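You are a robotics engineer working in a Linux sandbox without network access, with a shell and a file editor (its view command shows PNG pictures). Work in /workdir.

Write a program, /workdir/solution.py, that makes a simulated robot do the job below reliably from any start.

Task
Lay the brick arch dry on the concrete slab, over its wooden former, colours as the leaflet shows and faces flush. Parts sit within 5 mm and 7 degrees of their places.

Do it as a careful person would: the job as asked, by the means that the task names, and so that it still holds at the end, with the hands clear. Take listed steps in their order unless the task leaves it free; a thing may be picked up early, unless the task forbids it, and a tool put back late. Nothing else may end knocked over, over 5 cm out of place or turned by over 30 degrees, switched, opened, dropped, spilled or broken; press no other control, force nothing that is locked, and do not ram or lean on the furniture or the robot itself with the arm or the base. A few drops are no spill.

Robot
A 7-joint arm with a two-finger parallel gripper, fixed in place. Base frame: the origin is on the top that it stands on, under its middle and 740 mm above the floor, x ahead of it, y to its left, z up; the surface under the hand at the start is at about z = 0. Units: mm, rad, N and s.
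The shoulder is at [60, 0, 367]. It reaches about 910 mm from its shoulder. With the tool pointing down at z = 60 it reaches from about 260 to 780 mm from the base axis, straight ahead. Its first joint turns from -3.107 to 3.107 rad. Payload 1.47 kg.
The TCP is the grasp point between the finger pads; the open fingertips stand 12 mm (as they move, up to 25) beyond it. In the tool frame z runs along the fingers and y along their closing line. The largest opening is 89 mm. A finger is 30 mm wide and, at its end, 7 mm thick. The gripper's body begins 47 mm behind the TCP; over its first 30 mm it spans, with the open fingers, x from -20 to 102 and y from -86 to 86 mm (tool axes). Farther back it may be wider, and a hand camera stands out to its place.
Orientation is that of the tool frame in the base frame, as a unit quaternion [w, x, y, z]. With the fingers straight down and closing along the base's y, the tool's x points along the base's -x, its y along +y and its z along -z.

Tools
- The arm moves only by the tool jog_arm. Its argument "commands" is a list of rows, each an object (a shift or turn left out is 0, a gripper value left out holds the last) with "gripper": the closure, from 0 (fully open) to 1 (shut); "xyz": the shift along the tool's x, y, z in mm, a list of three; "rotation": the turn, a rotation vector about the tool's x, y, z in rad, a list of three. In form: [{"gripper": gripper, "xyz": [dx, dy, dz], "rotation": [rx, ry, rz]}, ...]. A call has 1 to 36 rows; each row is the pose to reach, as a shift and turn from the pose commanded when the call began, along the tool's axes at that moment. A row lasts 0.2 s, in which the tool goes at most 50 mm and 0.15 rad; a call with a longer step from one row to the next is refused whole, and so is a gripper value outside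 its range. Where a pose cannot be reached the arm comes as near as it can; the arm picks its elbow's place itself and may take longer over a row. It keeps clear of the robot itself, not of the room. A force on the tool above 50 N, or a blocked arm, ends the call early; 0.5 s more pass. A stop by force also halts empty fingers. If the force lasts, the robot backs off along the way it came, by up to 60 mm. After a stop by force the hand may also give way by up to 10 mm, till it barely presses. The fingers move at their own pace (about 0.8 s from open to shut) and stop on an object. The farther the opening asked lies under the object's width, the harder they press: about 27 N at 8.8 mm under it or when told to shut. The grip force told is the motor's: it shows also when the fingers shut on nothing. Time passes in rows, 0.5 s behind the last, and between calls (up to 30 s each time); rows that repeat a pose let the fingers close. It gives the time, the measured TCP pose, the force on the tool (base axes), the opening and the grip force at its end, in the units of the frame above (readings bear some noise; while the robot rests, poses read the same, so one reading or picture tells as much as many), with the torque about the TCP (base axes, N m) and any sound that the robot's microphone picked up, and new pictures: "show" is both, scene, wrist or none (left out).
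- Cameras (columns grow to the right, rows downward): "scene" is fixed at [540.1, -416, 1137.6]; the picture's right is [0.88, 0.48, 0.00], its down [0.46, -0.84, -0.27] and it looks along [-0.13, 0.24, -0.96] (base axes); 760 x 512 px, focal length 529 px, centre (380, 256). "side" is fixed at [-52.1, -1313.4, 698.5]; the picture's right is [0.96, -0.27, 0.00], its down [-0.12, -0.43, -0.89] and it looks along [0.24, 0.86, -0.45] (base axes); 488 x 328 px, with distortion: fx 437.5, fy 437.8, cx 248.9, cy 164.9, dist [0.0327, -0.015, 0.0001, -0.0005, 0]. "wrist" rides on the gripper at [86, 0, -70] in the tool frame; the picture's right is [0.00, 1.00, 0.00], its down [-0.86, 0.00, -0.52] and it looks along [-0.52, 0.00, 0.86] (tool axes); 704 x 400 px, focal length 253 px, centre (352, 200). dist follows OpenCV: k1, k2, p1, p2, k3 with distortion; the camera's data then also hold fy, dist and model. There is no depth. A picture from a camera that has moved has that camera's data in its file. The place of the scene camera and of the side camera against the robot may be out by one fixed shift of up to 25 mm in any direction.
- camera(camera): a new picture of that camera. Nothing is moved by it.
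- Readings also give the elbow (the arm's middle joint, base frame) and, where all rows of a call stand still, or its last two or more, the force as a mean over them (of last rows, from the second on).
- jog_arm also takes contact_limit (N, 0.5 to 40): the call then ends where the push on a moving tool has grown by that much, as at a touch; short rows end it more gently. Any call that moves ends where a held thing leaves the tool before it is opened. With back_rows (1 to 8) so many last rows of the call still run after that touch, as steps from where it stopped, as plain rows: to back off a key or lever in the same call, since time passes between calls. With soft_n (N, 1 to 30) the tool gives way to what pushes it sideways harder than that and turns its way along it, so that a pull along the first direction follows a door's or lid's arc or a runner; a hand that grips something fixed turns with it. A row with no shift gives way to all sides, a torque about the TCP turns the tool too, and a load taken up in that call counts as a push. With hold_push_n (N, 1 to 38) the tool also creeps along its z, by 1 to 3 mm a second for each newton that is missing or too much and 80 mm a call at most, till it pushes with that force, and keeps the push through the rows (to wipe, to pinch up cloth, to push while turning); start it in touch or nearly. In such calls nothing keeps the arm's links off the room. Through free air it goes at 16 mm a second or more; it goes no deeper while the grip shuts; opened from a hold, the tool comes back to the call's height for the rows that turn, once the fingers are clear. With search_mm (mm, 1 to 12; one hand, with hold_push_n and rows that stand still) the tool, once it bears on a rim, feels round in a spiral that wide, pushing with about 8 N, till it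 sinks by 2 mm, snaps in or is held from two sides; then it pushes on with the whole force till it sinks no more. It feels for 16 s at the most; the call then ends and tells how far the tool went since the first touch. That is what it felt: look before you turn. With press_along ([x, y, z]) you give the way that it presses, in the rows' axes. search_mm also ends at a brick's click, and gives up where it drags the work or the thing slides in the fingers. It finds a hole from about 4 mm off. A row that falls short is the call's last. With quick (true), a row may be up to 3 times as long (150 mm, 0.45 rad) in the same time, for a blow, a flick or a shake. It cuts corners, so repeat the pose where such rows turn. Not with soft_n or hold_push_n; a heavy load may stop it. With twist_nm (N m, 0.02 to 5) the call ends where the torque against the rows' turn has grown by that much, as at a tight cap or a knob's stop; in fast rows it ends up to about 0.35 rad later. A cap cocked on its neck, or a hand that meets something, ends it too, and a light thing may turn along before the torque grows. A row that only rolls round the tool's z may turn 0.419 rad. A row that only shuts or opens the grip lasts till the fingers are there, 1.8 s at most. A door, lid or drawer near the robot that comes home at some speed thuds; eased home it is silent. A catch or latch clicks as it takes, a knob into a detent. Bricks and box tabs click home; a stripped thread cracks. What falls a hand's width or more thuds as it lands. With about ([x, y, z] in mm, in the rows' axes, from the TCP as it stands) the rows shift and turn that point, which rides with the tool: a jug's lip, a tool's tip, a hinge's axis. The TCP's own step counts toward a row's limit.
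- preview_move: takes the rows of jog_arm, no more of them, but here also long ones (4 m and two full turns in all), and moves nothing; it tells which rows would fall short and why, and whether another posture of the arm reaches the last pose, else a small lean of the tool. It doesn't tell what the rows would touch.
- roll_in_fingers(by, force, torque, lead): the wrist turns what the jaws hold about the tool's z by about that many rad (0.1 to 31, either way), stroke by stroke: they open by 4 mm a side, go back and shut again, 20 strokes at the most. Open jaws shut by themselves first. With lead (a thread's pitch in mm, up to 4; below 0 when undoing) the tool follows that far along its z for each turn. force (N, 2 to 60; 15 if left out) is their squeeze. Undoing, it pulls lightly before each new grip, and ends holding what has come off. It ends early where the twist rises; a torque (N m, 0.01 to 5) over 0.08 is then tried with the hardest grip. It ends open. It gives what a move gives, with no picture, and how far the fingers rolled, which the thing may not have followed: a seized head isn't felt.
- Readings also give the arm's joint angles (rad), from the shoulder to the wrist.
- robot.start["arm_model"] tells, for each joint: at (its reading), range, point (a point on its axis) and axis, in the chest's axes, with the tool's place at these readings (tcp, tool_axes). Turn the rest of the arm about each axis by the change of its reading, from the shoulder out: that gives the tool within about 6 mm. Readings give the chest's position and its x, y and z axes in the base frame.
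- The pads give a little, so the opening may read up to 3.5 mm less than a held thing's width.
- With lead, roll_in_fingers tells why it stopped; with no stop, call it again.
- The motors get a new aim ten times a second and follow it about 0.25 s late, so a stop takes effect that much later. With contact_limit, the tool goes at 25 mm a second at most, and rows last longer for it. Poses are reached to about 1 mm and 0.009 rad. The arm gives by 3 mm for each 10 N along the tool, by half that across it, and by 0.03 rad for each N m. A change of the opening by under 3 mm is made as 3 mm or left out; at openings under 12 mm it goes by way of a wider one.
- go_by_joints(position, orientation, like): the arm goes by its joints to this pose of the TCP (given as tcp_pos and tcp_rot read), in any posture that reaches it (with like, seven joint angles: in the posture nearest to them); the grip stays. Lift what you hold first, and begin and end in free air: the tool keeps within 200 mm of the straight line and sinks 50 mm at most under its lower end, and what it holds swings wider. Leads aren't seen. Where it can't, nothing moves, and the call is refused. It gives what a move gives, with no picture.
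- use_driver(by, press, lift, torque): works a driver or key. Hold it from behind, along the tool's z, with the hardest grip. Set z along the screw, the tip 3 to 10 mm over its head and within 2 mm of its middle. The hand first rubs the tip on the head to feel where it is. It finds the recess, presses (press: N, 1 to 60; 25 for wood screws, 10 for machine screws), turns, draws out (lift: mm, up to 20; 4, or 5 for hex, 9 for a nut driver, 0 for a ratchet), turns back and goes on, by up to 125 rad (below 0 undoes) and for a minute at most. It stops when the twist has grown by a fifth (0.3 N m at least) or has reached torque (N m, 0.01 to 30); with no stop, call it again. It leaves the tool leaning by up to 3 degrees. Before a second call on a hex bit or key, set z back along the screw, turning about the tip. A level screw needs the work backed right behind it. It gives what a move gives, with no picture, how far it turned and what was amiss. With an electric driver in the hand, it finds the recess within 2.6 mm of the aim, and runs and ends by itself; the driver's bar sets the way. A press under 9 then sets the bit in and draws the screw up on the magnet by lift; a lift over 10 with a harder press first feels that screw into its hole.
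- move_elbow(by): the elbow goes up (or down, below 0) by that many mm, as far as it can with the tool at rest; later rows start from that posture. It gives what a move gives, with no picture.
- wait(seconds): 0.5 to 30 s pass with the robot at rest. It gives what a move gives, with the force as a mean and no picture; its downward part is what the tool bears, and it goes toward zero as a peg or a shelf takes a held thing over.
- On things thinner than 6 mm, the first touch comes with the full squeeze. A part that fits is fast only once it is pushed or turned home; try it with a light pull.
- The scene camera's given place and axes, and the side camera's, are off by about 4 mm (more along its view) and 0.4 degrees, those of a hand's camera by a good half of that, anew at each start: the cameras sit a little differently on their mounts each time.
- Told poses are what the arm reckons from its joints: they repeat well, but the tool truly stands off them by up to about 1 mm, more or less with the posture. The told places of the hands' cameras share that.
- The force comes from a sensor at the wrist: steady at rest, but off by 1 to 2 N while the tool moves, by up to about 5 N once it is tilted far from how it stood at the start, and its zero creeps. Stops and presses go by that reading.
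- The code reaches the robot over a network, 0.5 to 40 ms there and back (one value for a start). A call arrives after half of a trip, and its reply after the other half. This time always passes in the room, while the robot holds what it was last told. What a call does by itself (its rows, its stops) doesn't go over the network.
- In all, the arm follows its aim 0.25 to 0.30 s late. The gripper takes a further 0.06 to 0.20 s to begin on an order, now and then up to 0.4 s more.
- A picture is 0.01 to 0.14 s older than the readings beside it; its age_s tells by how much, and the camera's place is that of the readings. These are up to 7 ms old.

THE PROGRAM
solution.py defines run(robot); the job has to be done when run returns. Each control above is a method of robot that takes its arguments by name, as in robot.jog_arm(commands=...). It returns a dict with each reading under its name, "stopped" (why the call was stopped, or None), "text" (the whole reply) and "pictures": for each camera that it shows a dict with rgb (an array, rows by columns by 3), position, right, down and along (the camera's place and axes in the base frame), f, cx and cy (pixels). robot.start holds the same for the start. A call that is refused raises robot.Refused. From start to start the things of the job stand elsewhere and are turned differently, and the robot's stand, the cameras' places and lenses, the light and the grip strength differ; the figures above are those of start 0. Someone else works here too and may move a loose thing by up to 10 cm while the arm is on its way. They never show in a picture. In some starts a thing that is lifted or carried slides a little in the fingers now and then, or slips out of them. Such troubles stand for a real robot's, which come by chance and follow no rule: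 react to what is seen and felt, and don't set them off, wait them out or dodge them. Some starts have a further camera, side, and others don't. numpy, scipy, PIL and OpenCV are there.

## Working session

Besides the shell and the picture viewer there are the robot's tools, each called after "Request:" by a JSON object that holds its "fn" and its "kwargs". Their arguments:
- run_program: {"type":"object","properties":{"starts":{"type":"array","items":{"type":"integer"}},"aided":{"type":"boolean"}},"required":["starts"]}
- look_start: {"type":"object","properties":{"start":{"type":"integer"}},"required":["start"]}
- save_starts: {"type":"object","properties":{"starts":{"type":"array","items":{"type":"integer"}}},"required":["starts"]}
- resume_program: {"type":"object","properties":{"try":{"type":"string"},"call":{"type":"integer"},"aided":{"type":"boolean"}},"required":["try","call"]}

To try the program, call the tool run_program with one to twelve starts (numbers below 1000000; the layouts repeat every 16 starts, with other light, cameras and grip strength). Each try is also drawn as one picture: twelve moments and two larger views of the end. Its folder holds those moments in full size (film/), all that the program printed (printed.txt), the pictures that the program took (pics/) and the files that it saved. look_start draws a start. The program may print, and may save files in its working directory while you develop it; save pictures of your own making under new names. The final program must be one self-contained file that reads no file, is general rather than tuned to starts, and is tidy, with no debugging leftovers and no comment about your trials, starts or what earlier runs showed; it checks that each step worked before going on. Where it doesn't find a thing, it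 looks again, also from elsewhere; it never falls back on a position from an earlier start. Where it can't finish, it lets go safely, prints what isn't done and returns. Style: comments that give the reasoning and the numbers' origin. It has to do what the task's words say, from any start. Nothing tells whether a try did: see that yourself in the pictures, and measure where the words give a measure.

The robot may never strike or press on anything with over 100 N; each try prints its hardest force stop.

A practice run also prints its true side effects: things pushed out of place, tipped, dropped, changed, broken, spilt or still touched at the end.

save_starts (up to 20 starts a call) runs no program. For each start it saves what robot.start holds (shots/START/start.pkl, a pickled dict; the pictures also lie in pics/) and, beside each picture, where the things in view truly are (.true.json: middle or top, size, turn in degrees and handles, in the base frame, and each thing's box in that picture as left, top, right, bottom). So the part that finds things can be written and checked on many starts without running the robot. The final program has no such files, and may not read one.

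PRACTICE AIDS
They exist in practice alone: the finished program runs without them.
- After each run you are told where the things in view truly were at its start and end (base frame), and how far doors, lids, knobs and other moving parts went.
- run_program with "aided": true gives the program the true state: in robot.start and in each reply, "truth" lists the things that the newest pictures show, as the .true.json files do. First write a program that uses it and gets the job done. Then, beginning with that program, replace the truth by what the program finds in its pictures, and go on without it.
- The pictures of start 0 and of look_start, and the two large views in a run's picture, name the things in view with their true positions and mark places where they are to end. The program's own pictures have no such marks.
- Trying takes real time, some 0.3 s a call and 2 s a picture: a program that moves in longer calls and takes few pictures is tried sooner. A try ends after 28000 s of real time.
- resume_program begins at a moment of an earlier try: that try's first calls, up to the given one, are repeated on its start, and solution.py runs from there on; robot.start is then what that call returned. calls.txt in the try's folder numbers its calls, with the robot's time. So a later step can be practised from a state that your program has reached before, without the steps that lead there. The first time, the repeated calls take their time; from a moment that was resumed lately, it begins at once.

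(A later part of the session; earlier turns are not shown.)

```bash
cd /workdir && cat src/p6_site.py
```

```text
# ---------------------------------------------------------------------------------------------
# Knowing where everything is
# ---------------------------------------------------------------------------------------------

class Trouble(Exception):
    """The job cannot go on."""


class Site:
    """What is known of the table and of all on it, kept up to date from the wrist camera."""

    def __init__(self, arm):
        self.arm = arm
        self.balance = self.table = self.wall = self.slab = None
        self.correction = np.eye(4)
        self.fixtures = [STAND, COLUMN]
        self.parts = []
        self.seats = arch_seats(np.eye(4))
        self.held = None        # its pose is in the tool frame
        self.arch_in_doubt = False
        self.queried = []       # parts of the arch that have looked wrong since it last grew

    @property
    def in_hand(self):
        return self.held.at(self.arm.tool @ self.held.T)

    @property
    def visible(self):
        return self.fixtures + self.parts + ([self.in_hand] if self.held else [])

    @property
    def obstacles(self):
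        return [self.wall] + self.fixtures + self.parts

    def floor(self, points):
        """The height of the table or the slab under the points."""
        if self.slab is None:
            return np.zeros(len(points))
        local = place(inverse(self.slab.T), points)
        return self.slab.T[2, 3] * (abs(local[:, :2]) < SLAB.corners.max(0)[:2]).all(1)

    def on_slab(self, thing):
        return self.floor(thing.centre[None])[0] > 0

    def same_side(self, a, b):
        """Whether two things lie toward the same end of the slab."""
        return np.prod(place(inverse(self.slab.T), [a.centre, b.centre])[:, 0]) > 0

    def settled(self, thing):
        """The thing set flat on the table; None if it leans or lies on something else."""
        flat = thing.settled()
        distance, angle = thing.error_to(flat.T)
        return flat if distance < 3 and angle < 0.07 else None

    def missing(self):
        """One seat for each part that is known neither on the table nor in the hand."""
        seats = list(self.seats)
        for part in self.parts + [self.held] * bool(self.held):
            taken = next((seat for seat in seats if seat.suits(part)), None)
            seats = [seat for seat in seats if seat is not taken]
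        return seats

    def lacks(self, part):
        return any(seat.suits(part) for seat in self.missing())

    def forget(self, part):
        print(f"The {part} is no longer where it was on the",
              "slab." if self.on_slab(part) else "table.")
        self.parts.remove(part)

    def filling(self, seat):
        """The part that sits well in this seat, if any."""
        return next((part for part in self.parts
                     if seat.suits(part) and (part.error_to(seat.T) < GOOD_FIT).all()), None)

    # Getting about

    def go_over(self, goal, onward=()):
        """Move the hand to above the goal; False unless it can go on there and to the poses after.

        The arm picks its posture as it rises, so the swing is planned anew after each rise.
        """
        arm, cramped = self.arm, False
        if abs(arm.wanted - arm.opening) > 3 and not self.held:
            arm.grip(arm.wanted)
        for _ in range(12):
            way = route(arm.aim, arm.joints, goal, arm.opening, self.held, self.obstacles,
                        self.table)
            if way and way[0] is arm.aim:
                return (all(arm.swing(joints) for joints in way[1])
                        and (not onward or arm.can_follow([goal, *onward])))
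            if cramped and not way or way and not arm.line(way[0], 40):
                break
            if not way:
                cramped = True
                self.withdraw()
        log('  NO ROUTE', goal[:3, 3])  #DEV
        return False

    def go_to(self, goal, onward=()):
        return self.go_over(goal, onward) and self.arm.line(goal, 40)

    def withdraw(self):
        """Get the hand out of a tight place, gently and by the roomiest way."""
        arm, obstacles = self.arm, Obstacles(self.obstacles)
        back = -arm.aim[:3, 2]
        ways = [unit(Z + share * back) for share in (0, 0.5, 1, 3, 100)]

        def room(way):
            tools = [shifted(arm.aim, way * distance) for distance in (8, 20, 35, 60)]
            gaps = [obstacles.hand_gap(T, arm.opening) for T in tools]
            if self.held:
                gaps += [obstacles.gap(place(T @ self.held.T, self.held.kind.skin)) for T in tools]
            return np.minimum(gaps, 10).sum() + 5 * way[2]

        arm.line(shifted(arm.aim, 60 * max(ways, key=room)), contact_limit=20)

    # Taking pictures

    def views_of(self, pictures):
        return [View(p, self.balance, self.correction, p["opening"]) for p in pictures]

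    def look(self):
        return self.views_of([self.arm.picture()])[0]

    def pictures_from(self, poses):
        """Pictures from those poses that are in reach and well clear; failing all, from here."""
        obstacles = Obstacles(self.obstacles)
        return [self.arm.picture() for T in poses
                if min(obstacles.hand_gap(T, FULL_OPENING), obstacles.arm_gap(T)) > 25
                and self.go_to(T)] or [self.arm.picture()]

    def tour(self, offset=0.0):
        """Pictures of the whole table: a near ring looking inward, a far ring looking down.

        From 480 mm the hand passes above the leaflet, and a brick is still some 30 pixels wide.
        """
        poses = []
        for radius, lean in ((270, 0.15), (610, 0.5)):
            ring = [aimed_at(place(pose(SHOULDER * [1, 1, 0], Z * b), X * radius), 480, b, lean)
                    for b in np.arange(120, -121, -5) * DEG + offset]
            ring = [T for T in ring if self.wall.distance(T[:3, 3]) > 150
                    and inside_table(self.table, T[:3, 3]) > -30]
            poses = poses[::-1] + thinned(ring, len(ring) // 6 + 2)
        return self.pictures_from(poses)

    def round_about(self, point, height, slants=None):
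        """Pictures of one spot with the TCP that high, at these headings and leans of the hand.

        If none are given: from both sides and from beyond it, as seen from the robot.
        """
        bearing = np.arctan2(point[1], point[0] - SHOULDER[0])
        slants = slants or [(bearing + heading, lean) for heading, lean in (
            (1.5, 0.05), (1.5, 0.8), (0, 0.05), (0, 0.7), (-1.5, 0.8), (-1.5, 0.05))]
        trials = [[aimed_at(point, d, *slant) for d in range(200, 900, 10)] for slant in slants]
        return self.pictures_from([next(T for T in poses if T[2, 3] > height) for poses in trials])

    # Finding things

    def find_table(self, pictures, views_of):
        hues_seen = [hue for hue in (table_hue(picture["rgb"]) for picture in pictures) if hue]
        if not hues_seen:
            raise Trouble("the table is not to be seen")
        self.balance = np.median(hues_seen, 0)
        views = views_of(pictures)
        self.table = table_outline(views)
        self.wall = wall_behind(self.table)
        return views

    def survey(self):
        """Find the leaflet and the slab, fit the camera's mount to the slab, find the parts."""
        self.find_table([self.arm.robot.start["pictures"]["scene"]],
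                        lambda pictures: [View(pictures[0], self.balance)])
        # Until all is known the hand stays well above the leaflet's top, the highest thing here.
        up, upright = raised(self.arm.aim, 370)
        if self.arm.line(up) and upright is not None:
            self.arm.swing(upright)
        pictures = []
        for offset in (0, 12 * DEG, -12 * DEG):
            pictures += self.tour(offset)
            views = self.find_table(pictures, self.views_of)
            leaflet = search(views, self.fixtures, self.table, [LEAFLET], GREY, self.floor,
                             [GREY, BEIGE, RED])
            slab = search(views, self.fixtures + leaflet, self.table, [SLAB], GREY, self.floor)
            if slab and leaflet:
                break
        else:
            raise Trouble("the slab and the leaflet were not both found")
        slab, leaflet = slab[0], leaflet[0]
        self.fixtures += [leaflet, slab]
        views += self.views_of(self.round_about(slab.centre, 310))
        slab.T = fit_lengthwise(slab, X, views, [leaflet]).T
        self.correction = calibrate(views, [slab], self.fixtures, self.correction)
        self.slab, self.seats = slab, arch_seats(slab.T)
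        leaflet.T = fit_lengthwise(leaflet, Y, views, [slab]).T
        log('slab', slab.T[:3, 3], turn_of(slab.T), 'mount', self.correction[:3, 3], turn_of(self.correction) * 1000, len(views), 'leaflet', leaflet.centre, edge_match(leaflet, views, [slab]))  #DEV
        self.find_parts(views)

    def find_parts(self, views, near=None):
        """Search pictures for the missing parts; near a given spot also for ones that lean.

        The former, which is the first sort, is too large to be made out in one close picture.
        """
        def wanted():
            return [seat.kind for seat in self.missing()
                    if seat.colour == colour and seat.kind in family]

        def add(kinds):
            self.parts += search(views, self.visible, self.table,
                                 [kind for kind in family if kind in kinds], colour, self.floor,
                                 most=len(kinds))

        for colour, family in SORTS[len(views) == 1:]:
            if wanted():
                add(wanted())
            for kind in family:     # one too many of a kind was taken for the wrong one
                alike, seats = ([t for t in things if t.kind is kind and t.colour == colour]
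                                for things in (self.parts, self.seats))
                if wanted() and len(alike) > len(seats):
                    self.parts.remove(min(alike, key=lambda p: edge_match(p, views, self.visible)))
                    add(wanted()[:1])
            for kind in wanted() if near is not None else []:
                self.parts += search_anyhow(views, self.visible, self.table, [kind], colour, near)
        log('found', len(self.parts), 'missing', *map(str, self.missing()))  #DEV

    def refit(self, part, views, guesses=()):
        """The part as the pictures show it near its known pose, and how well that matches."""
        flat = self.settled(part)
        others = [thing for thing in (*self.visible, *guesses) if thing is not part]
        restraint = UNTURNED if part.kind is FORMER and len(views) == 1 else 1

        def fit_from(T):
            spread, axes = ((NEAR_FLAT, None) if flat else
                            (NEARBY * restraint, T @ pose(part.kind.centre)))
            fitted = fit_edges(part.at(T), views, others, spread, axes, reaches=(5, 3, 2, 1.5, 1))
            return fitted, merit(fitted, views, others)

        start = (flat or part).T
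        fitted, match = fit_from(start)
        if match < 0.75:        # it may have been knocked farther than one fit reaches
            nudges = itertools.product((-8, 0, 8), (-8, 0, 8), (-0.2, 0, 0.2))
            centred = shifted(start, -part.centre)
            trials = [fit_from(pose(part.centre + (x, y, 0), Z * turn) @ centred)
                      for x, y, turn in nudges]
            best = max(trials, key=lambda trial: trial[1])
            fitted, match = best if best[1] > match + 0.1 else (fitted, match)
        log('  refit', str(part), fitted.centre, 'moved', fitted.centre - part.centre, fitted.error_to(part.T)[1] / DEG, 'match', match, bool(flat))  #DEV
        return fitted, match

    def remeasure(self, part, view):
        """Take a part's pose from a close picture; if it does not show there, forget it."""
        seen, match = self.refit(part, [view])
        part.T = seen.T
        if match < 0.6:
            self.forget(part)
            self.arch_in_doubt |= self.on_slab(part)
            if not self.on_slab(part):
                self.find_parts([view])
        self.update(view)

    def review(self, views):
        """Forget the loose parts where the pictures show bare table; doubt the arch likewise."""
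        for part in list(self.parts):
            share = colour_shares(part, views, self.visible)
            wrong = share @ wrongness([part.colour])
            if self.on_slab(part) and wrong > 0.5 and part not in self.queried:
                log('  doubt', str(part), part.centre, share)  #DEV
                self.queried.append(part)
                self.arch_in_doubt = True
            elif not self.on_slab(part) and share[TABLE] > 0.15:
                log('  gone', str(part), part.centre, share)  #DEV
                self.forget(part)

    def update(self, view):
        """Take in what one picture shows to have moved."""
        count = len(self.parts)
        self.review([view])
        if len(self.parts) < count:
            self.find_parts([view])

    def inspect_arch(self):
        """Measure all that stands on the slab anew, from its far face, its ends and above."""
        face = self.slab.T[:3, 1] * np.sign(self.slab.T[:3, 1] @ (self.slab.centre - SHOULDER))
        facing = np.arctan2(face[1], face[0])
        slants = [(facing + heading, lean) for heading, lean in (
            (1.3, 0.0), (0.6, -0.3), (0, 0.6), (0, -0.3), (-0.6, -0.3), (-1.3, 0.0))]
        views = self.views_of(self.round_about(place(self.slab.T, Z * 110), 330, slants))
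        self.check_arch(views)

    def check_arch(self, views):
        """Bring what is known of the parts on the slab in line with these pictures.

        A part that is there but not known makes those behind it look wrong. So the missing ones
        are sought first, and none is given up before all have been judged.
        """
        for view in views:
            view.camera = inverse(self.drift(view)) @ view.camera
        self.find_at_arch(views)
        verdicts = [(part, self.judged(part, views)) for part in self.parts if self.on_slab(part)]
        count = len(self.parts)
        for part, seen in verdicts:
            if seen:
                part.T = seen.T
            else:
                self.forget(part)
        self.review(views)
        if len(self.parts) < count:
            self.find_at_arch(views)
        log('  ARCH', [[round(v, 1) for v in min((p.error_to(s.T) / [1, DEG] for p in self.parts if s.suits(p)), key=sum, default=[99])] for s in self.seats])  #DEV
        self.arch_in_doubt = False

    def judged(self, part, views):
        """A part on the slab as the pictures show it; None if they show that it is not there.

        Of a brick in the arch only one face shows, which fixes it poorly. So it is first fitted
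        as if it could only slide on its bed. From this far, shifts under 2 mm may be mere noise.
        """
        others = [thing for thing in self.visible if thing is not part]
        if colour_shares(part, views, others).sum() < 0.7:      # it is hidden
            return part
        spread = ON_BED if part.kind in (STRAIGHT, FORMER) else ON_FLANK
        slid = fit_edges(part, views, others, spread, part.T @ pose(part.kind.centre),
                         reaches=(5, 3, 2, 1.5, 1))
        match = merit(slid, views, others)
        if match < 0.75:
            seen, free_match = self.refit(part, views)
            if free_match > max(match + 0.15, 0.72):
                return seen
        if match > 0.6:
            return slid if (slid.error_to(part.T) > (2, 2 * DEG)).any() else part
        return None

    def find_at_arch(self, views):
        """Search for the missing parts, first in the empty seats, where one may hide another."""
        guesses = [Thing(seat.kind, seat.colour, seat.T) for seat in self.seats
                   if self.lacks(seat) and not overlaps(seat, self.parts)]
        guesses = [guess for guess in guesses
                   if colour_shares(guess, views, self.visible)[guess.colour] > 0.4]
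        for guess in guesses:
            seen, match = self.refit(guess, views, guesses)
            if match > 0.72 and self.lacks(seen) and not overlaps(seen, self.parts):
                self.parts.append(seen)
        if self.missing():
            self.find_parts(views, self.slab.centre)

    def recover(self, near, offset):
        """Look for the missing parts round a spot, and failing that all over the table."""
        near = near * [1, 1, 0]
        for take in (lambda: self.round_about(near, 310), lambda: self.tour(offset)):
            if self.missing():
                views = self.views_of(take())
                self.review(views)
                self.find_parts(views, near)

    def survey_again(self):
        """Trust nothing that is known of the parts: find them afresh in new pictures."""
        views = self.views_of(self.tour())
        loose = [part for part in self.parts if not self.on_slab(part)]
        self.parts = [part for part in self.parts if part not in loose]
        self.find_parts(views)
        for part in loose:
            if self.lacks(part) and not self.settled(part):
                self.recover(part.centre, 0)
        self.arch_in_doubt = True

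    # Measuring at close range

    def drift(self, view):
        """The small shift by which this picture shows the slab and the former off their poses.

        It takes out the arm's own error near the seat. Without a plain sight of both it is nil.
        """
        former = self.filling(self.seats[0])
        guide = Thing(SLAB_WITH_FORMER, GREY, self.slab.T)
        others = [thing for thing in self.visible if thing not in (former, self.slab)]
        fitted = fit_edges(guide, [view], others, DRIFT, reaches=(2.5, 1.5, 1, 1))
        log('  drift', place(inverse(guide.T), fitted.T[:3, 3]), turn_of(inverse(guide.T) @ fitted.T) * 1000, edge_match(fitted, [view], others))  #DEV
        plain = former and edge_match(fitted, [view], others) > 0.8
        return fitted.T @ inverse(guide.T) if plain else np.eye(4)

    def fit_held(self, view):
        """The held part's pose in the tool frame as a picture shows it, and how well it matches."""
        expected, pads = self.held.at(view.tool @ self.held.T), view.tool @ pose(Z * 6)

        def slipped(slips):
            return np.array([pads @ pose([x, 0, z], Y * turn * DEG) @ inverse(pads) @ expected.T
                             for x, z, turn in slips])

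        def fit_from(T, reach, spread=IN_FINGERS):
            part = fit_edges(expected.at(T), [view], self.parts, spread, pads,
                             reaches=(reach, 3, 2, 1.5, 1))
            return merit(part, [view], self.parts), part

        def proof(match, part):
            """A pose that hides most of its edges fits the rest easily, so their number counts."""
            return match * len(view.edges(part, self.parts, 2)[0]) ** 0.5

        # Of the former little but the round crown shows, so it takes more to prove that it turned.
        restraint, margin = (UNTURNED, 0.12) if expected.kind is FORMER else (1, 0.03)
        first, trials = fit_from(expected.T, 6, IN_FINGERS * restraint), []
        if first[0] < 0.92:     # the two edges of a face seen nearly edge-on are easily mixed up
            trials += [fit_from(T, 3) for T in slipped(3 * np.vstack([np.eye(3), -np.eye(3)]))]
        match, near = max([first, *trials], key=lambda trial: trial[0])
        if match < 0.8:         # it lies in deep shade, or it has slid or turned far
            slips = np.mgrid[-24:25:4, -12:45:4, -48:49:6].reshape(3, -1).T     # all over the pads
            poses, to_beat = slipped(slips), proof(match + 0.05, near)
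            scores = Evidence([view], [expected.colour], []).score(expected.kind, poses, 12)
            for turn in (48, 6) * 12:       # the best distinct ones, every other one barely turned
                k = np.where(abs(slips[:, 2]) <= turn, scores, -np.inf).argmax()
                scores[(abs(slips - slips[k]) <= (4, 4, 6)).all(1)] = -np.inf
                trial = fit_from(poses[k], 6)
                if proof(*trial) > to_beat and not overlaps(trial[1], self.parts):
                    trials.append(trial)
        best = max(trials, key=lambda trial: trial[0], default=first)
        match, part = best if best[0] > first[0] + margin else first
        return part.at(inverse(view.tool) @ part.T), match

    def measure_held(self, view):
        """Measure, in free air, how the part sits in the fingers; False if that does not show."""
        held, match = self.fit_held(view)
        log('  held', held.centre - self.held.centre, turn_of(held.T @ inverse(self.held.T)) / DEG, 'match', match)  #DEV
        if match > 0.5:
            self.held = held
        return match > 0.5

    def merit_held(self, held, view):
        """How well a picture bears out this pose in the fingers."""
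        return merit(held.at(view.tool @ held.T), [view], self.parts)

    def has_slid(self, view):
        """Whether another pose in the fingers now fits the picture clearly better, or none does.

        Near the seat the neighbours' edges may mislead a fit, so small changes are not taken up.
        """
        before = self.merit_held(self.held, view)
        held, match = self.fit_held(view)
        log('  slid?', held.error_to(self.held.T) / [1, DEG], 'match', match, before)  #DEV
        if (held.error_to(self.held.T) > [1.5, 2 * DEG]).any() and match > max(before + 0.12, 0.5):
            self.held = held
            return True
        return max(before, match) < 0.4
```

```bash
cd /workdir && cat src/p3_vision.py
```

```text
# ---------------------------------------------------------------------------------------------
# Seeing
# ---------------------------------------------------------------------------------------------

def hues(rgb):
    """Log ratios red / green and green / blue, which shade hardly changes, and the green."""
    smooth = cv2.GaussianBlur(rgb.astype(np.float32), (0, 0), 0.8)
    red, green, blue = np.moveaxis(np.log(smooth + 6), 2, 0)
    return red - green, green - blue, smooth[..., 1]


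def table_hue(rgb):
    """The hues of the blue-green table, which serve as a white balance; None if little shows."""
    warm, yellow, green = hues(rgb)
    table = (warm < -0.08) & (yellow < 0.3) & (green > 30)      # no part has more green than red
    return (np.median(warm[table]), np.median(yellow[table])) if table.mean() > 0.08 else None


def wrongness(colours):
    """How much each colour counts against a thing of these colours; shaded beige may look grey."""
    against = 1.0 - np.isin(np.arange(UNSEEN), colours)
    against[GREY] *= 0.3 if BEIGE in colours else 1
    return against


class View:
    """One picture, with each pixel sorted by its colour."""

    def __init__(self, picture, balance, correction=np.eye(4), opening=None):
        self.rgb = picture["rgb"].astype(np.float32)
        self.told = frame(picture["position"], picture["right"], picture["down"], picture["along"])
        self.camera = self.told @ correction
        self.tool = self.told @ inverse(MOUNT)
        self.focal, self.middle = picture["f"], np.array([picture["cx"], picture["cy"]]) - 0.5
        self.size = np.array(self.rgb.shape[1::-1])
        # Against the table, red lies at (0.95, 0.25), beige and wood at (0.53, 0.28), and stone,
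        # concrete and metal at (0.45, 0). The borders are drawn about halfway between, and
        # slanted, because shade may be bluish and then lowers both hues by up to 0.2.
        warm, yellow, _ = hues(picture["rgb"])
        warm, yellow = warm - balance[0], yellow - balance[1]
        borders = [(warm < 0.23 + 0.6 * np.minimum(yellow, 0)) & (yellow < 0.2),
                   warm > 0.65 + 0.3 * yellow, yellow > 0.3 * warm - 0.03]
        self.colours = np.select(borders, [TABLE, RED, BEIGE], GREY).astype(np.uint8)
        self.hand = []
        if opening is not None:
            self.size[1] -= 22      # the gripper's body may show along the lower edge
            self.colours[self.size[1]:] = UNSEEN
            self.hand = [Thing(Kind("fingers", hand_at(self.tool, opening).kind.solids[:4]), GREY,
                               hand_at(self.tool, opening).T)]

    @property
    def eye(self):
        return self.camera[:3, 3]

    def project(self, points):
        """Pixel positions and depths."""
        local = (points - self.eye) @ self.camera[:3, :3]
        depth = local[..., 2]
        return local[..., :2] * (self.focal / np.maximum(depth, 5))[..., None] + self.middle, depth

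    def shows(self, points, margin=0):
        pixels, depth = self.project(points)
        return ((pixels >= margin) & (pixels <= self.size - 1 - margin)).all(-1) & (depth > 25)

    def sample(self, image, points):
        """The image's values where the points appear; 0 outside the picture."""
        u, v = np.clip(np.rint(self.project(points)[0]), 0, self.size - 1).astype(int).T
        return image[v, u] * self.shows(points)

    def cover(self, corners, mask=None):
        """Add the patch that a convex set of corners covers to a mask."""
        mask = np.zeros(self.colours.shape, np.uint8) if mask is None else mask
        depth = self.project(corners)[1] - 15
        if (depth < 0).any() and (depth > 0).any():     # cut off what lies behind the lens
            a, b = corners[depth > 0, None], corners[depth < 0]
            share = depth[depth > 0, None] / (depth[depth > 0, None] - depth[depth < 0])
            corners = np.vstack([a[:, 0], (a + (b - a) * share[..., None]).reshape(-1, 3)])
        if (depth > 0).any():
            hull = cv2.convexHull(np.rint(self.project(corners)[0] * 8).astype(np.int32))
            cv2.fillConvexPoly(mask, hull, 1, shift=3)
        return mask

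    def outline(self, things, grow=0):
        """The pixels that these things cover, grown (or shrunk) by so many pixels."""
        mask = np.zeros(self.colours.shape, np.uint8)
        for thing in things:
            for solid in thing.kind.body:
                self.cover(place(thing.T, solid.corners), mask)
        change = cv2.dilate if grow > 0 else cv2.erode
        return change(mask, np.ones((2 * abs(grow) + 1,) * 2, np.uint8)) > 0

    def evidence(self, colours, known, table=None):
        """+1 for pixels of these colours, down to -1 for others, 0 for those that tell nothing."""
        against = wrongness(colours)
        weight = np.r_[(against == 0) - against, 0].astype(np.float32)[self.colours]
        weight[self.outline(self.hand, 7)] = 0
        weight[self.outline([t for t in known if t.colour in colours or t.kind is LEAFLET], 3)] = 0
        # A known thing of another colour may hide what is sought, or be hidden by it.
        weight[self.outline([t for t in known if t.kind is not SLAB], 2) & (weight < 0)] = 0
        if table is not None:       # the ground beyond the table has the bricks' colours
            weight[self.cover(table) == 0] = 0
        return weight

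    def in_line_with(self, thing, others):
        """Those of the others that are near enough to the line of sight to hide some of it."""
        sight = thing.centre - self.eye
        others = [other for other in others if other.T is not thing.T]
        centres = np.reshape([other.centre for other in others], (-1, 3)) - self.eye
        share = np.clip(centres @ sight / (sight @ sight), 0, 1)
        miss = np.linalg.norm(centres - share[:, None] * sight, axis=1) - share * thing.kind.radius
        return [other for other, by in zip(others, miss) if by < other.kind.extent]

    def edges(self, thing, others, reach):
        """Look for a thing's visible edges within about reach pixels of where they should be.

        For points along them: the point, the pixels it moves across the edge for each mm,
        the pixels by which the edge was found off, the contrast there, and whether the point
        is on the thing's outline.
        """
        eye = place(inverse(thing.T), self.eye)
        ends, outer = [*thing.kind.lines], [False] * len(thing.kind.lines)
        for solid in thing.kind.solids:
            a, b, f, g = solid.edges.T
            sight = unit(eye - (solid.corners[a] + solid.corners[b]) / 2)
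            facing = np.sort([(sight * solid.normals[k]).sum(1) for k in (f, g)], 0)
            # A blunt edge does not show, and one beside a face that is seen nearly edge-on
            # could be mistaken for its neighbour.
            rim = (facing[0] <= 0) & (facing[1] > 0)
            plain = rim | (facing[0] > 0.12) & ((solid.normals[f] * solid.normals[g]).sum(1) < 0.7)
            ends += zip(solid.corners[a[plain]], solid.corners[b[plain]])
            outer += list(rim[plain])
        points, tangents, which = [np.zeros((0, 3))], [], []
        for k, (a, b) in enumerate(place(thing.T, ends)):
            length = np.linalg.norm(np.subtract(*self.project(np.array([a, b]))[0]))
            shares = np.linspace(0, 1, int(min(length, 900) / 3) + 1)[1:-1, None]
            points.append(a + (b - a) * shares)
            tangents += [unit(b - a)] * len(shares)
            which += [k] * len(shares)
        points = np.vstack(points)
        seen = self.shows(points, 5) & ~thing.hides(self.eye, points, -0.2)
        local = place(inverse(thing.T), points)
        seen &= sum(solid.distance(local) < 0.1 for solid in thing.kind.body) < 2
        for other in [*self.hand, *self.in_line_with(thing, others)]:
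            if seen.any():
                seen[seen] = ~other.hides(self.eye, points[seen], 2 if other in self.hand else -1)
        if not seen.any():
            return np.zeros((0, 3)), np.zeros((0, 3)), np.zeros(0), np.zeros(0), np.zeros(0, bool)
        points, tangents, which = points[seen], np.array(tangents)[seen], np.array(which)[seen]
        drawn = which < len(thing.kind.lines)

        pixels, depth = self.project(points)
        along = unit(self.project(points + tangents)[0] - pixels)
        across = along[:, ::-1] * [1, -1]
        steps = np.arange(-np.ceil(3 * reach) - 2, np.ceil(3 * reach) + 2.1, 0.5)
        profile = 0
        for aside in (-1.2, 0, 1.2):
            at = ((pixels + aside * along)[:, None] + across[:, None] * steps[:, None])
            profile += cv2.remap(self.rgb, at.astype(np.float32), None, cv2.INTER_CUBIC,
                                 borderMode=cv2.BORDER_REPLICATE) / 3
        before, here, after, steps = profile[:, :-4], profile[:, 2:-2], profile[:, 4:], steps[2:-2]
        contrast = np.where(drawn[:, None], (before + after - 2 * here).sum(2).clip(0),
                            np.linalg.norm(after - before, axis=2))
        left, mid, right = contrast[:, :-2], contrast[:, 1:-1], contrast[:, 2:]
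        peaks = np.sqrt(mid) * ((mid > left) & (mid >= right))
        best = (peaks * np.exp(-0.5 * (steps[1:-1] / reach) ** 2)).argmax(1)
        left, mid, right = (c[np.arange(len(best)), best] for c in (left, mid, right))
        vertex = 0.5 * (left - right) / np.minimum(left + right - 2 * mid, -1e-6)
        offset = steps[1:-1][best] + 0.5 * np.clip(vertex, -1, 1)
        slope = np.c_[self.focal * across, -((pixels - self.middle) * across).sum(1)]
        slope = slope / depth[:, None] @ self.camera[:3, :3].T
        return points, slope, offset, mid, np.array(outer)[which]


def motion_rows(points, slope, axes):
    """How the edge points move across their edges with a shift and turn in the frame axes."""
    lever = np.cross(points - axes[:3, 3], slope)
    return np.c_[slope @ axes[:3, :3], lever @ axes[:3, :3]]


def solve(rows, offsets, contrast, reach, spread, so_far):
    """Least squares for a step, with stray and faint edges weighed down.

    spread is how far each unknown may be expected to go in all, so_far how far it has gone.
    """
    step = np.zeros(len(spread))
    trust = np.clip((contrast - 5) / 25, 0, 1)      # 5 levels are grain, 30 are a plain edge
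    for width in (reach, reach / 2, reach / 3, reach / 3):
        weight = trust / (1 + ((offsets - rows @ step) / max(width, 0.4)) ** 2)
        step = np.linalg.solve((rows.T * weight) @ rows + np.diag(spread ** -2.0),
                               (rows.T * weight) @ offsets - so_far * spread ** -2.0)
    return step


# How far a pose may be off (mm along, then rad about three axes): flat on the table, or anyhow.
ON_TABLE = np.array([20, 20, 0.2, 0.001, 0.001, 0.5])
ANYHOW = np.array([20, 20, 20, 0.3, 0.3, 0.3])
# Seen again: a part anywhere, a part on the table, and the slab.
NEARBY = np.array([4, 4, 4, 0.06, 0.06, 0.06])
NEAR_FLAT = np.array([20, 20, 0.3, 0.003, 0.003, 0.5])
DRIFT = np.array([0.7, 0.7, 0.4, 0.0007, 0.0007, 0.002])
# In its own axes: a brick in a pier, and a wedge in the ring.
ON_BED = np.array([3, 3, 0.4, 0.005, 0.005, 0.045])
ON_FLANK = np.array([0.4, 3, 3, 0.045, 0.005, 0.005])
# In the tool's axes: a part between the pads can only slide along them and turn on them.
IN_FINGERS = np.array([10, 1, 10, 0.01, 0.3, 0.01])
# Seen edge-on, the former's round crown tells next to nothing of a turn about its own axis, y.
UNTURNED = np.array([1, 1, 1, 1, 0.007, 1])


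def fit_edges(thing, views, others, spread, axes=None, reaches=(3, 2, 1.5, 1, 1)):
    """The thing, moved till its edges lie on those in the pictures."""
    axes = pose(thing.centre) if axes is None else axes
    start, so_far = inverse(axes) @ thing.T, np.zeros(6)
    for reach in reaches:
        points, slope, offsets, contrast, _ = map(
            np.concatenate, zip(*(view.edges(thing, others, reach) for view in views)))
        rows = motion_rows(points, slope, shifted(axes, axes[:3, :3] @ so_far[:3]))
        so_far = so_far + solve(rows, offsets, contrast, reach, spread, so_far)
        thing = thing.at(axes @ pose(so_far[:3], so_far[3:]) @ start)
    return thing


def edge_match(thing, views, others):
    """The share of a thing's visible edges that the pictures show within 1.3 pixels.

    An inner edge between two faces that are lit alike does not show, so it counts little.
    """
    _, _, offsets, contrast, outer = map(
        np.concatenate, zip(*(view.edges(thing, others, 2) for view in views)))
    found = (abs(offsets) < 1.3) & (contrast > 8)
    return found.sum() / (np.where(found | outer, 1, 0.4).sum() + 5)


def fit_lengthwise(thing, axis, views, others):
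    """The best fit of a long thing, tried by steps along it, since its long edges fit anywhere."""
    trials = [fit_edges(thing.at(thing.T @ pose(axis * shift)), views, others, ON_TABLE,
                        reaches=(4, 2)) for shift in range(-40, 41, 10)]
    return max(trials, key=lambda trial: edge_match(trial, views, others))


def colour_shares(thing, views, others):
    """How much of each colour the pictures show where the thing should be in plain sight.

    A few points prove nothing, so the shares add up to 1 only where there are many.
    """
    counts = np.zeros(UNSEEN + 1)
    skin = place(thing.T, thing.kind.skin)
    for view in views:
        if view.shows(skin).any():
            plain = view.outline([thing], -3) & ~view.outline(view.hand, 7)
            points = skin[view.sample(plain, skin) & ~thing.hides(view.eye, skin, -0.2)]
            for other in view.in_line_with(thing, others):
                points = points[~other.hides(view.eye, points, 3)]
            counts += np.bincount(view.sample(view.colours, points), minlength=UNSEEN + 1)
    return counts[:UNSEEN] / (counts[:UNSEEN].sum() + 2)


def merit(thing, views, others):
    """How well the pictures bear a pose out: its edge match, less its share of wrong colours.

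    A right pose in plain sight comes to about 0.9, and one with only its long edges right to
    about 0.5. The thresholds that are used with this measure lie between the two.
    """
    share = colour_shares(thing, views, others)
    return edge_match(thing, views, others) - share @ wrongness([thing.colour])


# The slab is sought before the camera's mount is known, the leaflet only as an obstacle.
LEAST_MATCH = {SLAB: 0.55, LEAFLET: 0.1, FORMER: 0.55}


class Evidence:
    """How much of the right colour, less how much of a wrong one, a pose's outline holds.

    Sums along the picture's rows turn the sum over an outline into one along its rim.
    """

    def __init__(self, views, colours, known, table=None):
        self.views = views
        self.weights = [view.evidence(colours, known, table) for view in views]
        self.sums = [np.pad(np.cumsum(w, 1), ((1, 1), (1, 0))) for w in self.weights]

    def about(self, thing, most=7):
        """The same evidence, from only those views that show most of the thing."""
        points = place(thing.T, thing.kind.skin[::5])
        worth = [abs(view.sample(weight, points)).mean() / np.linalg.norm(thing.centre - view.eye)
                 for view, weight in zip(self.views, self.weights)]
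        best = [k for k in np.argsort(worth)[-most:] if worth[k] > 0.15 * max(worth)]
        few = copy.copy(self)
        few.views, few.weights, few.sums = ([items[k] for k in best]
                                            for items in (self.views, self.weights, self.sums))
        return few

    def votes(self, points):
        return sum(view.sample(w, points) for view, w in zip(self.views, self.weights))

    def score(self, kind, poses, samples=4):
        """In square mm, summed over the views, for each of many poses."""
        turns, origins = poses[:, :3, :3], poses[:, :3, 3]
        centres = turns @ kind.centre + origins
        shares = ((np.arange(samples) + 0.5) / samples)[:, None]
        total = np.zeros(len(poses))
        for view, sums in zip(self.views, self.sums):
            inside = np.flatnonzero(view.shows(centres, -1.2 * kind.radius))
            if not len(inside):
                continue
            R, t = turns[inside], origins[inside, None]
            scale = (view.project(centres[inside])[1] / view.focal) ** 2
            for solid in kind.solids:
                a, b, f, g = solid.edges.T
                corners = (R.reshape(-1, 3) @ solid.corners.T).reshape(len(R), 3, -1)
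                pixels = view.project(corners.transpose(0, 2, 1) + t)[0].astype(np.float32)
                front = (((view.eye - t) @ R)[:, 0] @ solid.normals.T > solid.offsets).astype(int)
                which, edge = np.nonzero(front[:, f] - front[:, g])
                start, end = pixels[which, a[edge]], pixels[which, b[edge]]
                at = np.rint(start[:, None] + (end - start)[:, None] * shares + [0.5, 1])
                u, v = np.clip(at, 0, np.array(sums.shape[::-1]) - 1).astype(int).T
                rim = (sums[v, u].mean(0) * (end - start)[:, 1]
                       * (front[which, f[edge]] - front[which, g[edge]]))
                total[inside] += np.bincount(which, rim, len(inside)) * scale
        return total

    def climb(self, thing, steps, axes=None, rounds=7):
        """The pose nearby with the best score; steps are the first strides for six freedoms."""
        axes = pose(thing.centre) if axes is None else axes
        moves = np.array(list(itertools.product(*[(0, -s, s) if s else (0,) for s in steps])))
        samples = int(thing.kind.radius / 12) + 5
        for _ in range(rounds):
            nudges = np.tile(np.eye(4), (len(moves), 1, 1))
            nudges[:, :3, :3] = Rotation.from_rotvec(moves[:, 3:]).as_matrix()
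            nudges[:, :3, 3] = moves[:, :3]
            poses = axes @ nudges @ inverse(axes) @ thing.T
            best = self.score(thing.kind, poses, samples).argmax()
            thing, axes = thing.at(poses[best]), axes @ nudges[best]
            moves = moves * (0.5 if best == 0 else 0.85)
        return thing

    def agreement(self, thing):
        """The share of the telling pixels within its outline that have its colour."""
        bare = Thing(Kind("", thing.kind.solids), thing.colour, thing.T)
        inside = np.concatenate([weight[view.outline([bare], -2)]
                                 for view, weight in zip(self.views, self.weights)])
        return (inside > 0).sum() / (abs(inside).sum() + 10)


def search(views, known, table, kinds, colour, floor, colours=None, most=1):
    """Find things of these kinds and this colour that are not among the known ones.

    Every stance is tried at every heading wherever the pictures have the colour to spare. At
    the best place each stance is fitted by its edges, and the best match is taken if it is good.
    floor(points) gives the height of what a thing would rest on.
    """
    colours = colours or [colour]
    evidence = Evidence(views, colours, known, table)
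    size = kinds[0].radius
    pitch, turn = (8, 15) if size < 80 else (15, 10)        # mm and degrees between trials
    grid = table_grid(table, pitch, 5)
    grid[:, 2] = floor(grid)
    trials = []
    for kind in kinds:
        for stance in kind.stances + kind.leanings:
            twofold = any(np.allclose((stance @ S)[2], stance[2]) for S in kind.symmetries[1:])
            headings = np.array([pose(turn=Z * a * DEG)
                                 for a in range(0, 180 if twofold else 360, turn)])
            spots = grid
            for aside in (0 * X, 9 * X, -9 * X, 9 * Y, -9 * Y):
                spots = spots[evidence.votes(spots + place(stance, kind.centre) + aside) > 0]
            if len(spots):
                poses = np.tile(headings @ stance, (len(spots), 1, 1))
                poses[:, :3, 3] += np.repeat(spots, len(headings), 0)
                centres = np.repeat(spots[:, :2], len(headings), 0)
                scores = evidence.score(kind, poses, int(size / 25) + 2)
                trials.append((kind, poses, centres, scores))

    found = []
    for _ in range(2 * most + 4):
        tops = [scores.max() for *_, scores in trials]
        # In a single picture a whole thing covers about the square of its radius.
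        if len(found) == most or max(tops, default=0) < 0.4 * size ** 2:
            break
        _, _, centres, scores = trials[np.argmax(tops)]
        spot = centres[scores.argmax()]
        guesses = []
        for kind, poses, centres, scores in trials:
            near = np.linalg.norm(centres - spot, axis=1) < 0.7 * size
            near &= scores > 0.6 * max(tops)
            poses, scores = poses[near], scores[near]
            while scores.any():     # the best pose for each heading that is truly another
                best = poses[scores.argmax()]
                guesses.append((scores.max(), Thing(kind, colour, best)))
                for S in kind.symmetries:
                    scores[(poses[:, :3, :3] * (best @ S)[:3, :3]).sum((1, 2)) > 2.2] = 0
        guesses = [guess for _, guess in sorted(guesses, key=lambda pair: -pair[0])[:12]]
        thing = best_guess(guesses, evidence, known + found, ON_TABLE)
        if thing is not None:
            found.append(thing)
            evidence = Evidence(views, colours, known + found, table)
        for kind, poses, centres, scores in trials:
            gap = np.linalg.norm(centres - (spot if thing is None else thing.centre[:2]), axis=1)
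            scores[gap < 0.8 * size] = 0
            again = (gap < 3 * size) & (scores > 0)
            if thing is not None and again.any():
                scores[again] = evidence.score(kind, poses[again])
    return found


def search_anyhow(views, known, table, kinds, colour, near):
    """Find one thing that leans or lies on something else, within 300 mm of a point.

    Its place is where most pictures have its colour to spare; there all turns are tried.
    """
    evidence = Evidence(views, [colour], known, table)
    size = kinds[0].radius
    grid = table_grid(table, 12, 0)
    grid = grid[np.linalg.norm((grid - near)[:, :2], axis=1) < 300]
    grid = (grid + np.arange(15, 320, 12)[:, None, None] * Z).reshape(-1, 3)
    grid = grid[evidence.votes(grid) > 1]
    grid = grid[np.min([thing.distance(grid) for thing in known], 0) > 8]
    votes = sum(evidence.votes(grid + 9 * aside) for aside in (X, -X, Y, -Y, Z, -Z))
    turns = Rotation.random(1200, random_state=0).as_matrix()
    for _ in range(3):
        if votes.max(initial=0) < 10:
            break
        spot = grid[votes.argmax()]
        close = np.linalg.norm(grid - spot, axis=1) < size
        spot = grid[close & (votes > 0.75 * votes.max())].mean(0)
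        votes[close] = 0
        guesses = []
        for kind in kinds:
            poses = np.tile(np.eye(4), (len(turns), 1, 1))
            poses[:, :3, :3], poses[:, :3, 3] = turns, spot - turns @ kind.centre
            guesses += [Thing(kind, colour, poses[k])
                        for k in np.argsort(-evidence.score(kind, poses))[:10]]
        thing = best_guess(guesses, evidence, known, ANYHOW)
        if thing:
            return [thing]
    return []


def best_guess(guesses, evidence, known, spread):
    """The guess that fits best, once moved within the spread; None if even that fits badly."""
    size = guesses[0].kind.radius
    evidence = evidence.about(guesses[0])
    views = evidence.views
    steps = np.array([4, 4, 4, 5 / size, 5 / size, 5 / size]) * (spread >= ANYHOW)
    guesses = [evidence.climb(guess, steps) for guess in guesses]
    scores = np.array([evidence.score(guess.kind, guess.T[None], 12)[0] for guess in guesses])
    best = (0, 0, None)
    for k in np.argsort(-scores)[:6]:
        if views and scores[k] > 0.8 * scores.max():
            leans = 0.01 < abs(guesses[k].T[2, 1]) < 0.99       # then its tilt is only a guess
            fitted = fit_edges(guesses[k], views, known, ANYHOW if leans else spread)
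            match = edge_match(fitted, views, known)
            worth = match * evidence.score(fitted.kind, fitted.T[None], 12)[0]
            if worth > best[0] and not overlaps(fitted, known):
                best = (worth, match, fitted)
    _, match, thing = best
    if DEBUG: log('guess', thing and (thing.kind.name, thing.colour, thing.centre.round(), thing.T[2, :3].round(2), evidence.agreement(thing).round(2)), round(match, 2), spread is ANYHOW)  #DEV
    if match < LEAST_MATCH.get(guesses[0].kind, 0.68) or evidence.agreement(thing) < 0.85:
        return None
    return thing


def overlaps(thing, others):
    """Whether a thing would reach into the table or another, by more than a fit may be off."""
    points = place(thing.T, np.vstack([thing.kind.skin, thing.kind.centre]))
    return points[:, 2].min() < -5 or any(other.distance(points).min() < -7 for other in others
                                          if other.kind is not LEAFLET)


def table_outline(views):
    """The corners of the rectangle round the robot's foot and all that shows of the table's top."""
    axis = np.arange(-1200, 1200, 6.0)
    grid = np.array(np.meshgrid(axis, axis, [0.0])).reshape(3, -1).T
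    seen = sum(view.sample((view.colours == TABLE) & ~view.outline(view.hand, 7), grid)
               for view in views) + (np.linalg.norm(grid, axis=1) < 125)
    solid = cv2.morphologyEx((seen > 0).reshape(len(axis), -1).astype(np.uint8), cv2.MORPH_OPEN,
                             np.ones((7, 7), np.uint8))
    _, labels, stats, _ = cv2.connectedComponentsWithStats(solid)
    areas = np.r_[0, stats[1:, cv2.CC_STAT_AREA]]
    top = grid[(areas > 0.02 * areas.max())[labels].ravel()]
    return np.c_[cv2.boxPoints(cv2.minAreaRect(top[:, :2].astype(np.float32))), np.zeros(4)]


def inside_table(table, points):
    """How far the points lie within the table's edges."""
    sides = unit(np.roll(table, -1, 0) - table)
    reach = (np.asarray(points) - table.mean(0)) @ sides.T
    return (((table - table.mean(0)) @ sides.T).max(0) - reach).min(-1)


def table_grid(table, pitch, margin):
    x, y = (np.arange(table[:, k].min(), table[:, k].max(), pitch) for k in (0, 1))
    grid = np.array(np.meshgrid(x, y, [0.0])).reshape(3, -1).T
    return grid[inside_table(table, grid) > margin]


def wall_behind(table):
    """Posts stand along the long edge by the robot's foot: all beyond it counts as a wall."""
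    sides = np.roll(table, -1, 0) - table
    outward = unit(np.roll(sides, 1, 0))
    distance = (outward * table).sum(1)
    rear = min(np.argsort(np.linalg.norm(sides, axis=1))[2:], key=distance.__getitem__)
    axes = frame(outward[rear] * distance[rear], outward[rear], np.cross(Z, outward[rear]), Z)
    return Thing(Kind("wall", [box(-15, 900, -1500, 1500, 0, 1500)]), GREY, axes)


def calibrate(views, things, others, correction):
    """Fit the camera's place on the hand together with things that rest on the table.

    The mount is told to be off by some 2.5 mm and 0.004 rad, and the arm by up to 1 mm, which
    gives each view a little freedom of its own. Returns the correction; the things are moved.
    """
    spread = np.r_[[2.5] * 3, [0.004] * 3, np.tile([0.4] * 3 + [0.001] * 3, len(views)),
                   np.tile([20, 20, 0.7, 0.002, 0.002, 0.5], len(things))]
    so_far = np.r_[correction[:3, 3], turn_of(correction), np.zeros(len(spread) - 6)]
    axes = [pose(thing.centre) for thing in things]
    starts = [inverse(A) @ thing.T for A, thing in zip(axes, things)]
    for reach in (4, 3, 2, 1.5, 1, 1, None):
        mount, *shifts = [pose(v[:3], v[3:]) for v in so_far.reshape(-1, 6)]
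        for view, own in zip(views, shifts):
            view.camera = view.told @ mount @ (own if reach else np.eye(4))
        for thing, A, start, shift in zip(things, axes, starts, shifts[len(views):]):
            thing.T = A @ shift @ start
        if reach is None:
            return mount
        found = []
        for (i, view), (k, thing) in itertools.product(enumerate(views), enumerate(things)):
            points, slope, offsets, contrast, _ = view.edges(thing, [*things, *others], reach)
            rows = np.zeros((len(points), len(spread) // 6, 6))
            rows[:, 0] = rows[:, 1 + i] = -motion_rows(points, slope, view.camera)
            rows[:, 1 + len(views) + k] = motion_rows(points, slope, axes[k])
            found.append((rows.reshape(len(points), len(spread)), offsets, contrast))
        so_far = so_far + solve(*map(np.concatenate, zip(*found)), reach, spread, so_far)
```

```bash
cd /workdir && cat dev/t46.py; echo ------; cat dev/t52.py; echo -----; cat dev/pics.py; ls -d */ ; ls tries | tail -15
```

```text
# replay of a FINAL run's measurements from its pictures
import sys,json; sys.path.insert(0,'/workdir/dev'); from t32 import *
from pics import listing
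def pic(f,opening):
    d=json.load(open(f[:-4]+'.json')); d={k:np.array(v) if isinstance(v,list) else v for k,v in d.items()}
    return dict(d,rgb=cv2.imread(f)[:,:,::-1].copy(),opening=opening)
def surveyed(run,n_tour,n_round):
    L=listing('/workdir/runs/'+run); site=Site(None); P=[pic(f,88.8) for t,f in L[:n_tour+n_round]]
    views=site.find_table(P[:n_tour],site.views_of)
    leaflet=search(views,site.fixtures,site.table,[LEAFLET],GREY,site.floor,[GREY,BEIGE,RED])[0]
    slab=search(views,site.fixtures+[leaflet],site.table,[SLAB],GREY,site.floor)[0]
    site.fixtures+=[leaflet,slab]; views+=site.views_of(P[n_tour:]); slab.T=fit_lengthwise(slab,X,views,[leaflet]).T
    site.correction=calibrate(views,[slab],site.fixtures,site.correction); site.slab,site.seats=slab,arch_seats(slab.T)
    at=lambda t,o: site.views_of([pic(min(L,key=lambda p:abs(p[0]-t))[1],o)])[0]
    return site,at
if __name__=='__main__':
    site,at=surveyed('035_start1429',12,5); print('slab',site.slab.T[:3,3],turn_of(site.slab.T))
    S.log=print; k=min((7,8),key=lambda k:site.seats[k].centre[0]); seat=site.seats[k]; print('seat',k,seat.centre)
    site.parts=[Thing(s.kind,s.colour,s.T) for s in site.seats[:9]]
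    for dz in (0,1,2):
        part=site.parts[k]; part.T=shifted(seat.T,dz*seat.way_out); v=at(438.9,64); seen,m=site.refit(part,[v]); part.T=inverse(site.drift(v))@seen.T
        print('in seat frame',(inverse(seat.T)@part.T)[:3,3],turn_of(inverse(seat.T)@part.T)/DEG,'error',part.error_to(seat.T)/[1,DEG],'gap to next seat',Obstacles([part]).gap(place(site.seats[k+2].T,WEDGE.skin)))
------
# each logged 'slid': what does the next free-air picture give, from the old pose and from the adopted one?
import sys,re,glob; sys.path.insert(0,'/workdir/dev'); from t46 import *
np.set_printoptions(precision=1,suppress=True)
num=lambda l:[float(x) for x in re.findall(r'-?\d+\.?\d*(?:e-?\d+)?',l)]
for run in sys.argv[2:]:
    lines=open(f'/workdir/runs/{run}/log.txt').read().splitlines(); L=listing('/workdir/runs/'+run)
    states=sorted(int(f.split('state')[1][:-4]) for f in glob.glob(f'/workdir/runs/{run}/state*.pkl'))
    site=world(run); n0=sum(t<states[0]+1 for t,f in L); P=[pic(f,88.8) for t,f in L[:n0-5]]
    site.balance=np.median([h for h in (table_hue(p['rgb']) for p in P) if h],0)
    v=num([l for l in lines if l.startswith('slab')][0]); site.correction=pose(v[6:9],np.array(v[9:12])/1000)
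    at=lambda t,o: site.views_of([pic(min(L,key=lambda p:(p[0]<t-.15,abs(p[0]-t)))[1],o)])[0]
    moves=[]; t=0; w=0
    for l in lines:
        s=l.split()
        if s[:1]==['jog']: t=float(s[2] if s[1]=='swing' else s[1]); w=float(s[s.index('w')+1])
        if s[:1]==['MOVE']: moves.append((l,[]))
        elif moves and s[:1] in(['held'],['slid?'],['outcome'],['refit'],['at']): moves[-1][1].append((s[0],t,w,l))
    for st,(l,ev) in zip(states,moves):
        if not any('outcome slid' in e[3] for e in ev): continue
        table,w=pickle.load(open(f'/workdir/runs/{run}/state{st}.pkl','rb')); site.parts=[Thing(KINDS[k],c,T) for k,c,T in w if k<4]
        c=num(l[l.index('['):])[:3]; part=min(site.parts,key=lambda p:np.linalg.norm(p.centre-c)); site.parts.remove(part)
        site.held=part.at(inverse(at(ev[0][1],60).tool@pose(Z*HOVER))@part.T); alarm=None
        for k,(what,t,w,line) in enumerate(ev):
            if what=='held':
                old=site.held; view=at(t,w); h,m=site.fit_held(view)
                if alarm:
                    site.held=alarm; h2,m2=site.fit_held(view)
                    print(run,t,str(part),'alarm',alarm.error_to(old.T)/[1,DEG],'| from old',h.error_to(old.T)/[1,DEG],round(m,2),'| from alarm',h2.error_to(old.T)/[1,DEG],round(m2,2),'| apart',h.error_to(h2.T)/[1,DEG],[e[3].split()[1] for e in ev[k:] if e[0]=='outcome'],flush=True)
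                site.held=h if m>.5 else old; alarm=None
            if 'outcome slid' in line: alarm=site.fit_held(at(ev[k-1][1],ev[k-1][2]))[0]
-----
# pics.py run cols scale t0-t1 ...: montage of the wrist pictures taken in these spans of robot time -> v/a.png
import sys,glob,cv2,numpy as np,os
def listing(run):
    ts=[float(l.split()[1]) for l in open(run+'/calls.txt') if l.split()[-1]=='camera']
    fs=sorted(glob.glob(run+'/pics/*_wrist.png'),key=lambda f:int(os.path.basename(f).split('_')[0]))[1:]
    return list(zip(ts,fs))
if __name__=='__main__':
    run='/workdir/runs/'+sys.argv[1]; cols=int(sys.argv[2]); sc=float(sys.argv[3]); ims=[]
    for t,f in listing(run):
        if any(float(a.split('-')[0])<=t<=float(a.split('-')[1]) for a in sys.argv[4:]):
            im=cv2.resize(cv2.imread(f),None,fx=sc,fy=sc,interpolation=cv2.INTER_AREA if sc<1 else cv2.INTER_CUBIC)
            cv2.putText(im,f'{t} {os.path.basename(f)[:-10]}',(4,14),0,.5,(0,255,255)); ims.append(im)
    ims+=[ims[0]*0]*(-len(ims)%cols)
    cv2.imwrite('/workdir/v/a.png',np.vstack([np.hstack(ims[k:k+cols]) for k in range(0,len(ims),cols)]))
__pycache__/
dev/
pics/
runs/
shots/
src/
start0/
v/ls: cannot access 'tries': No such file or directory
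```

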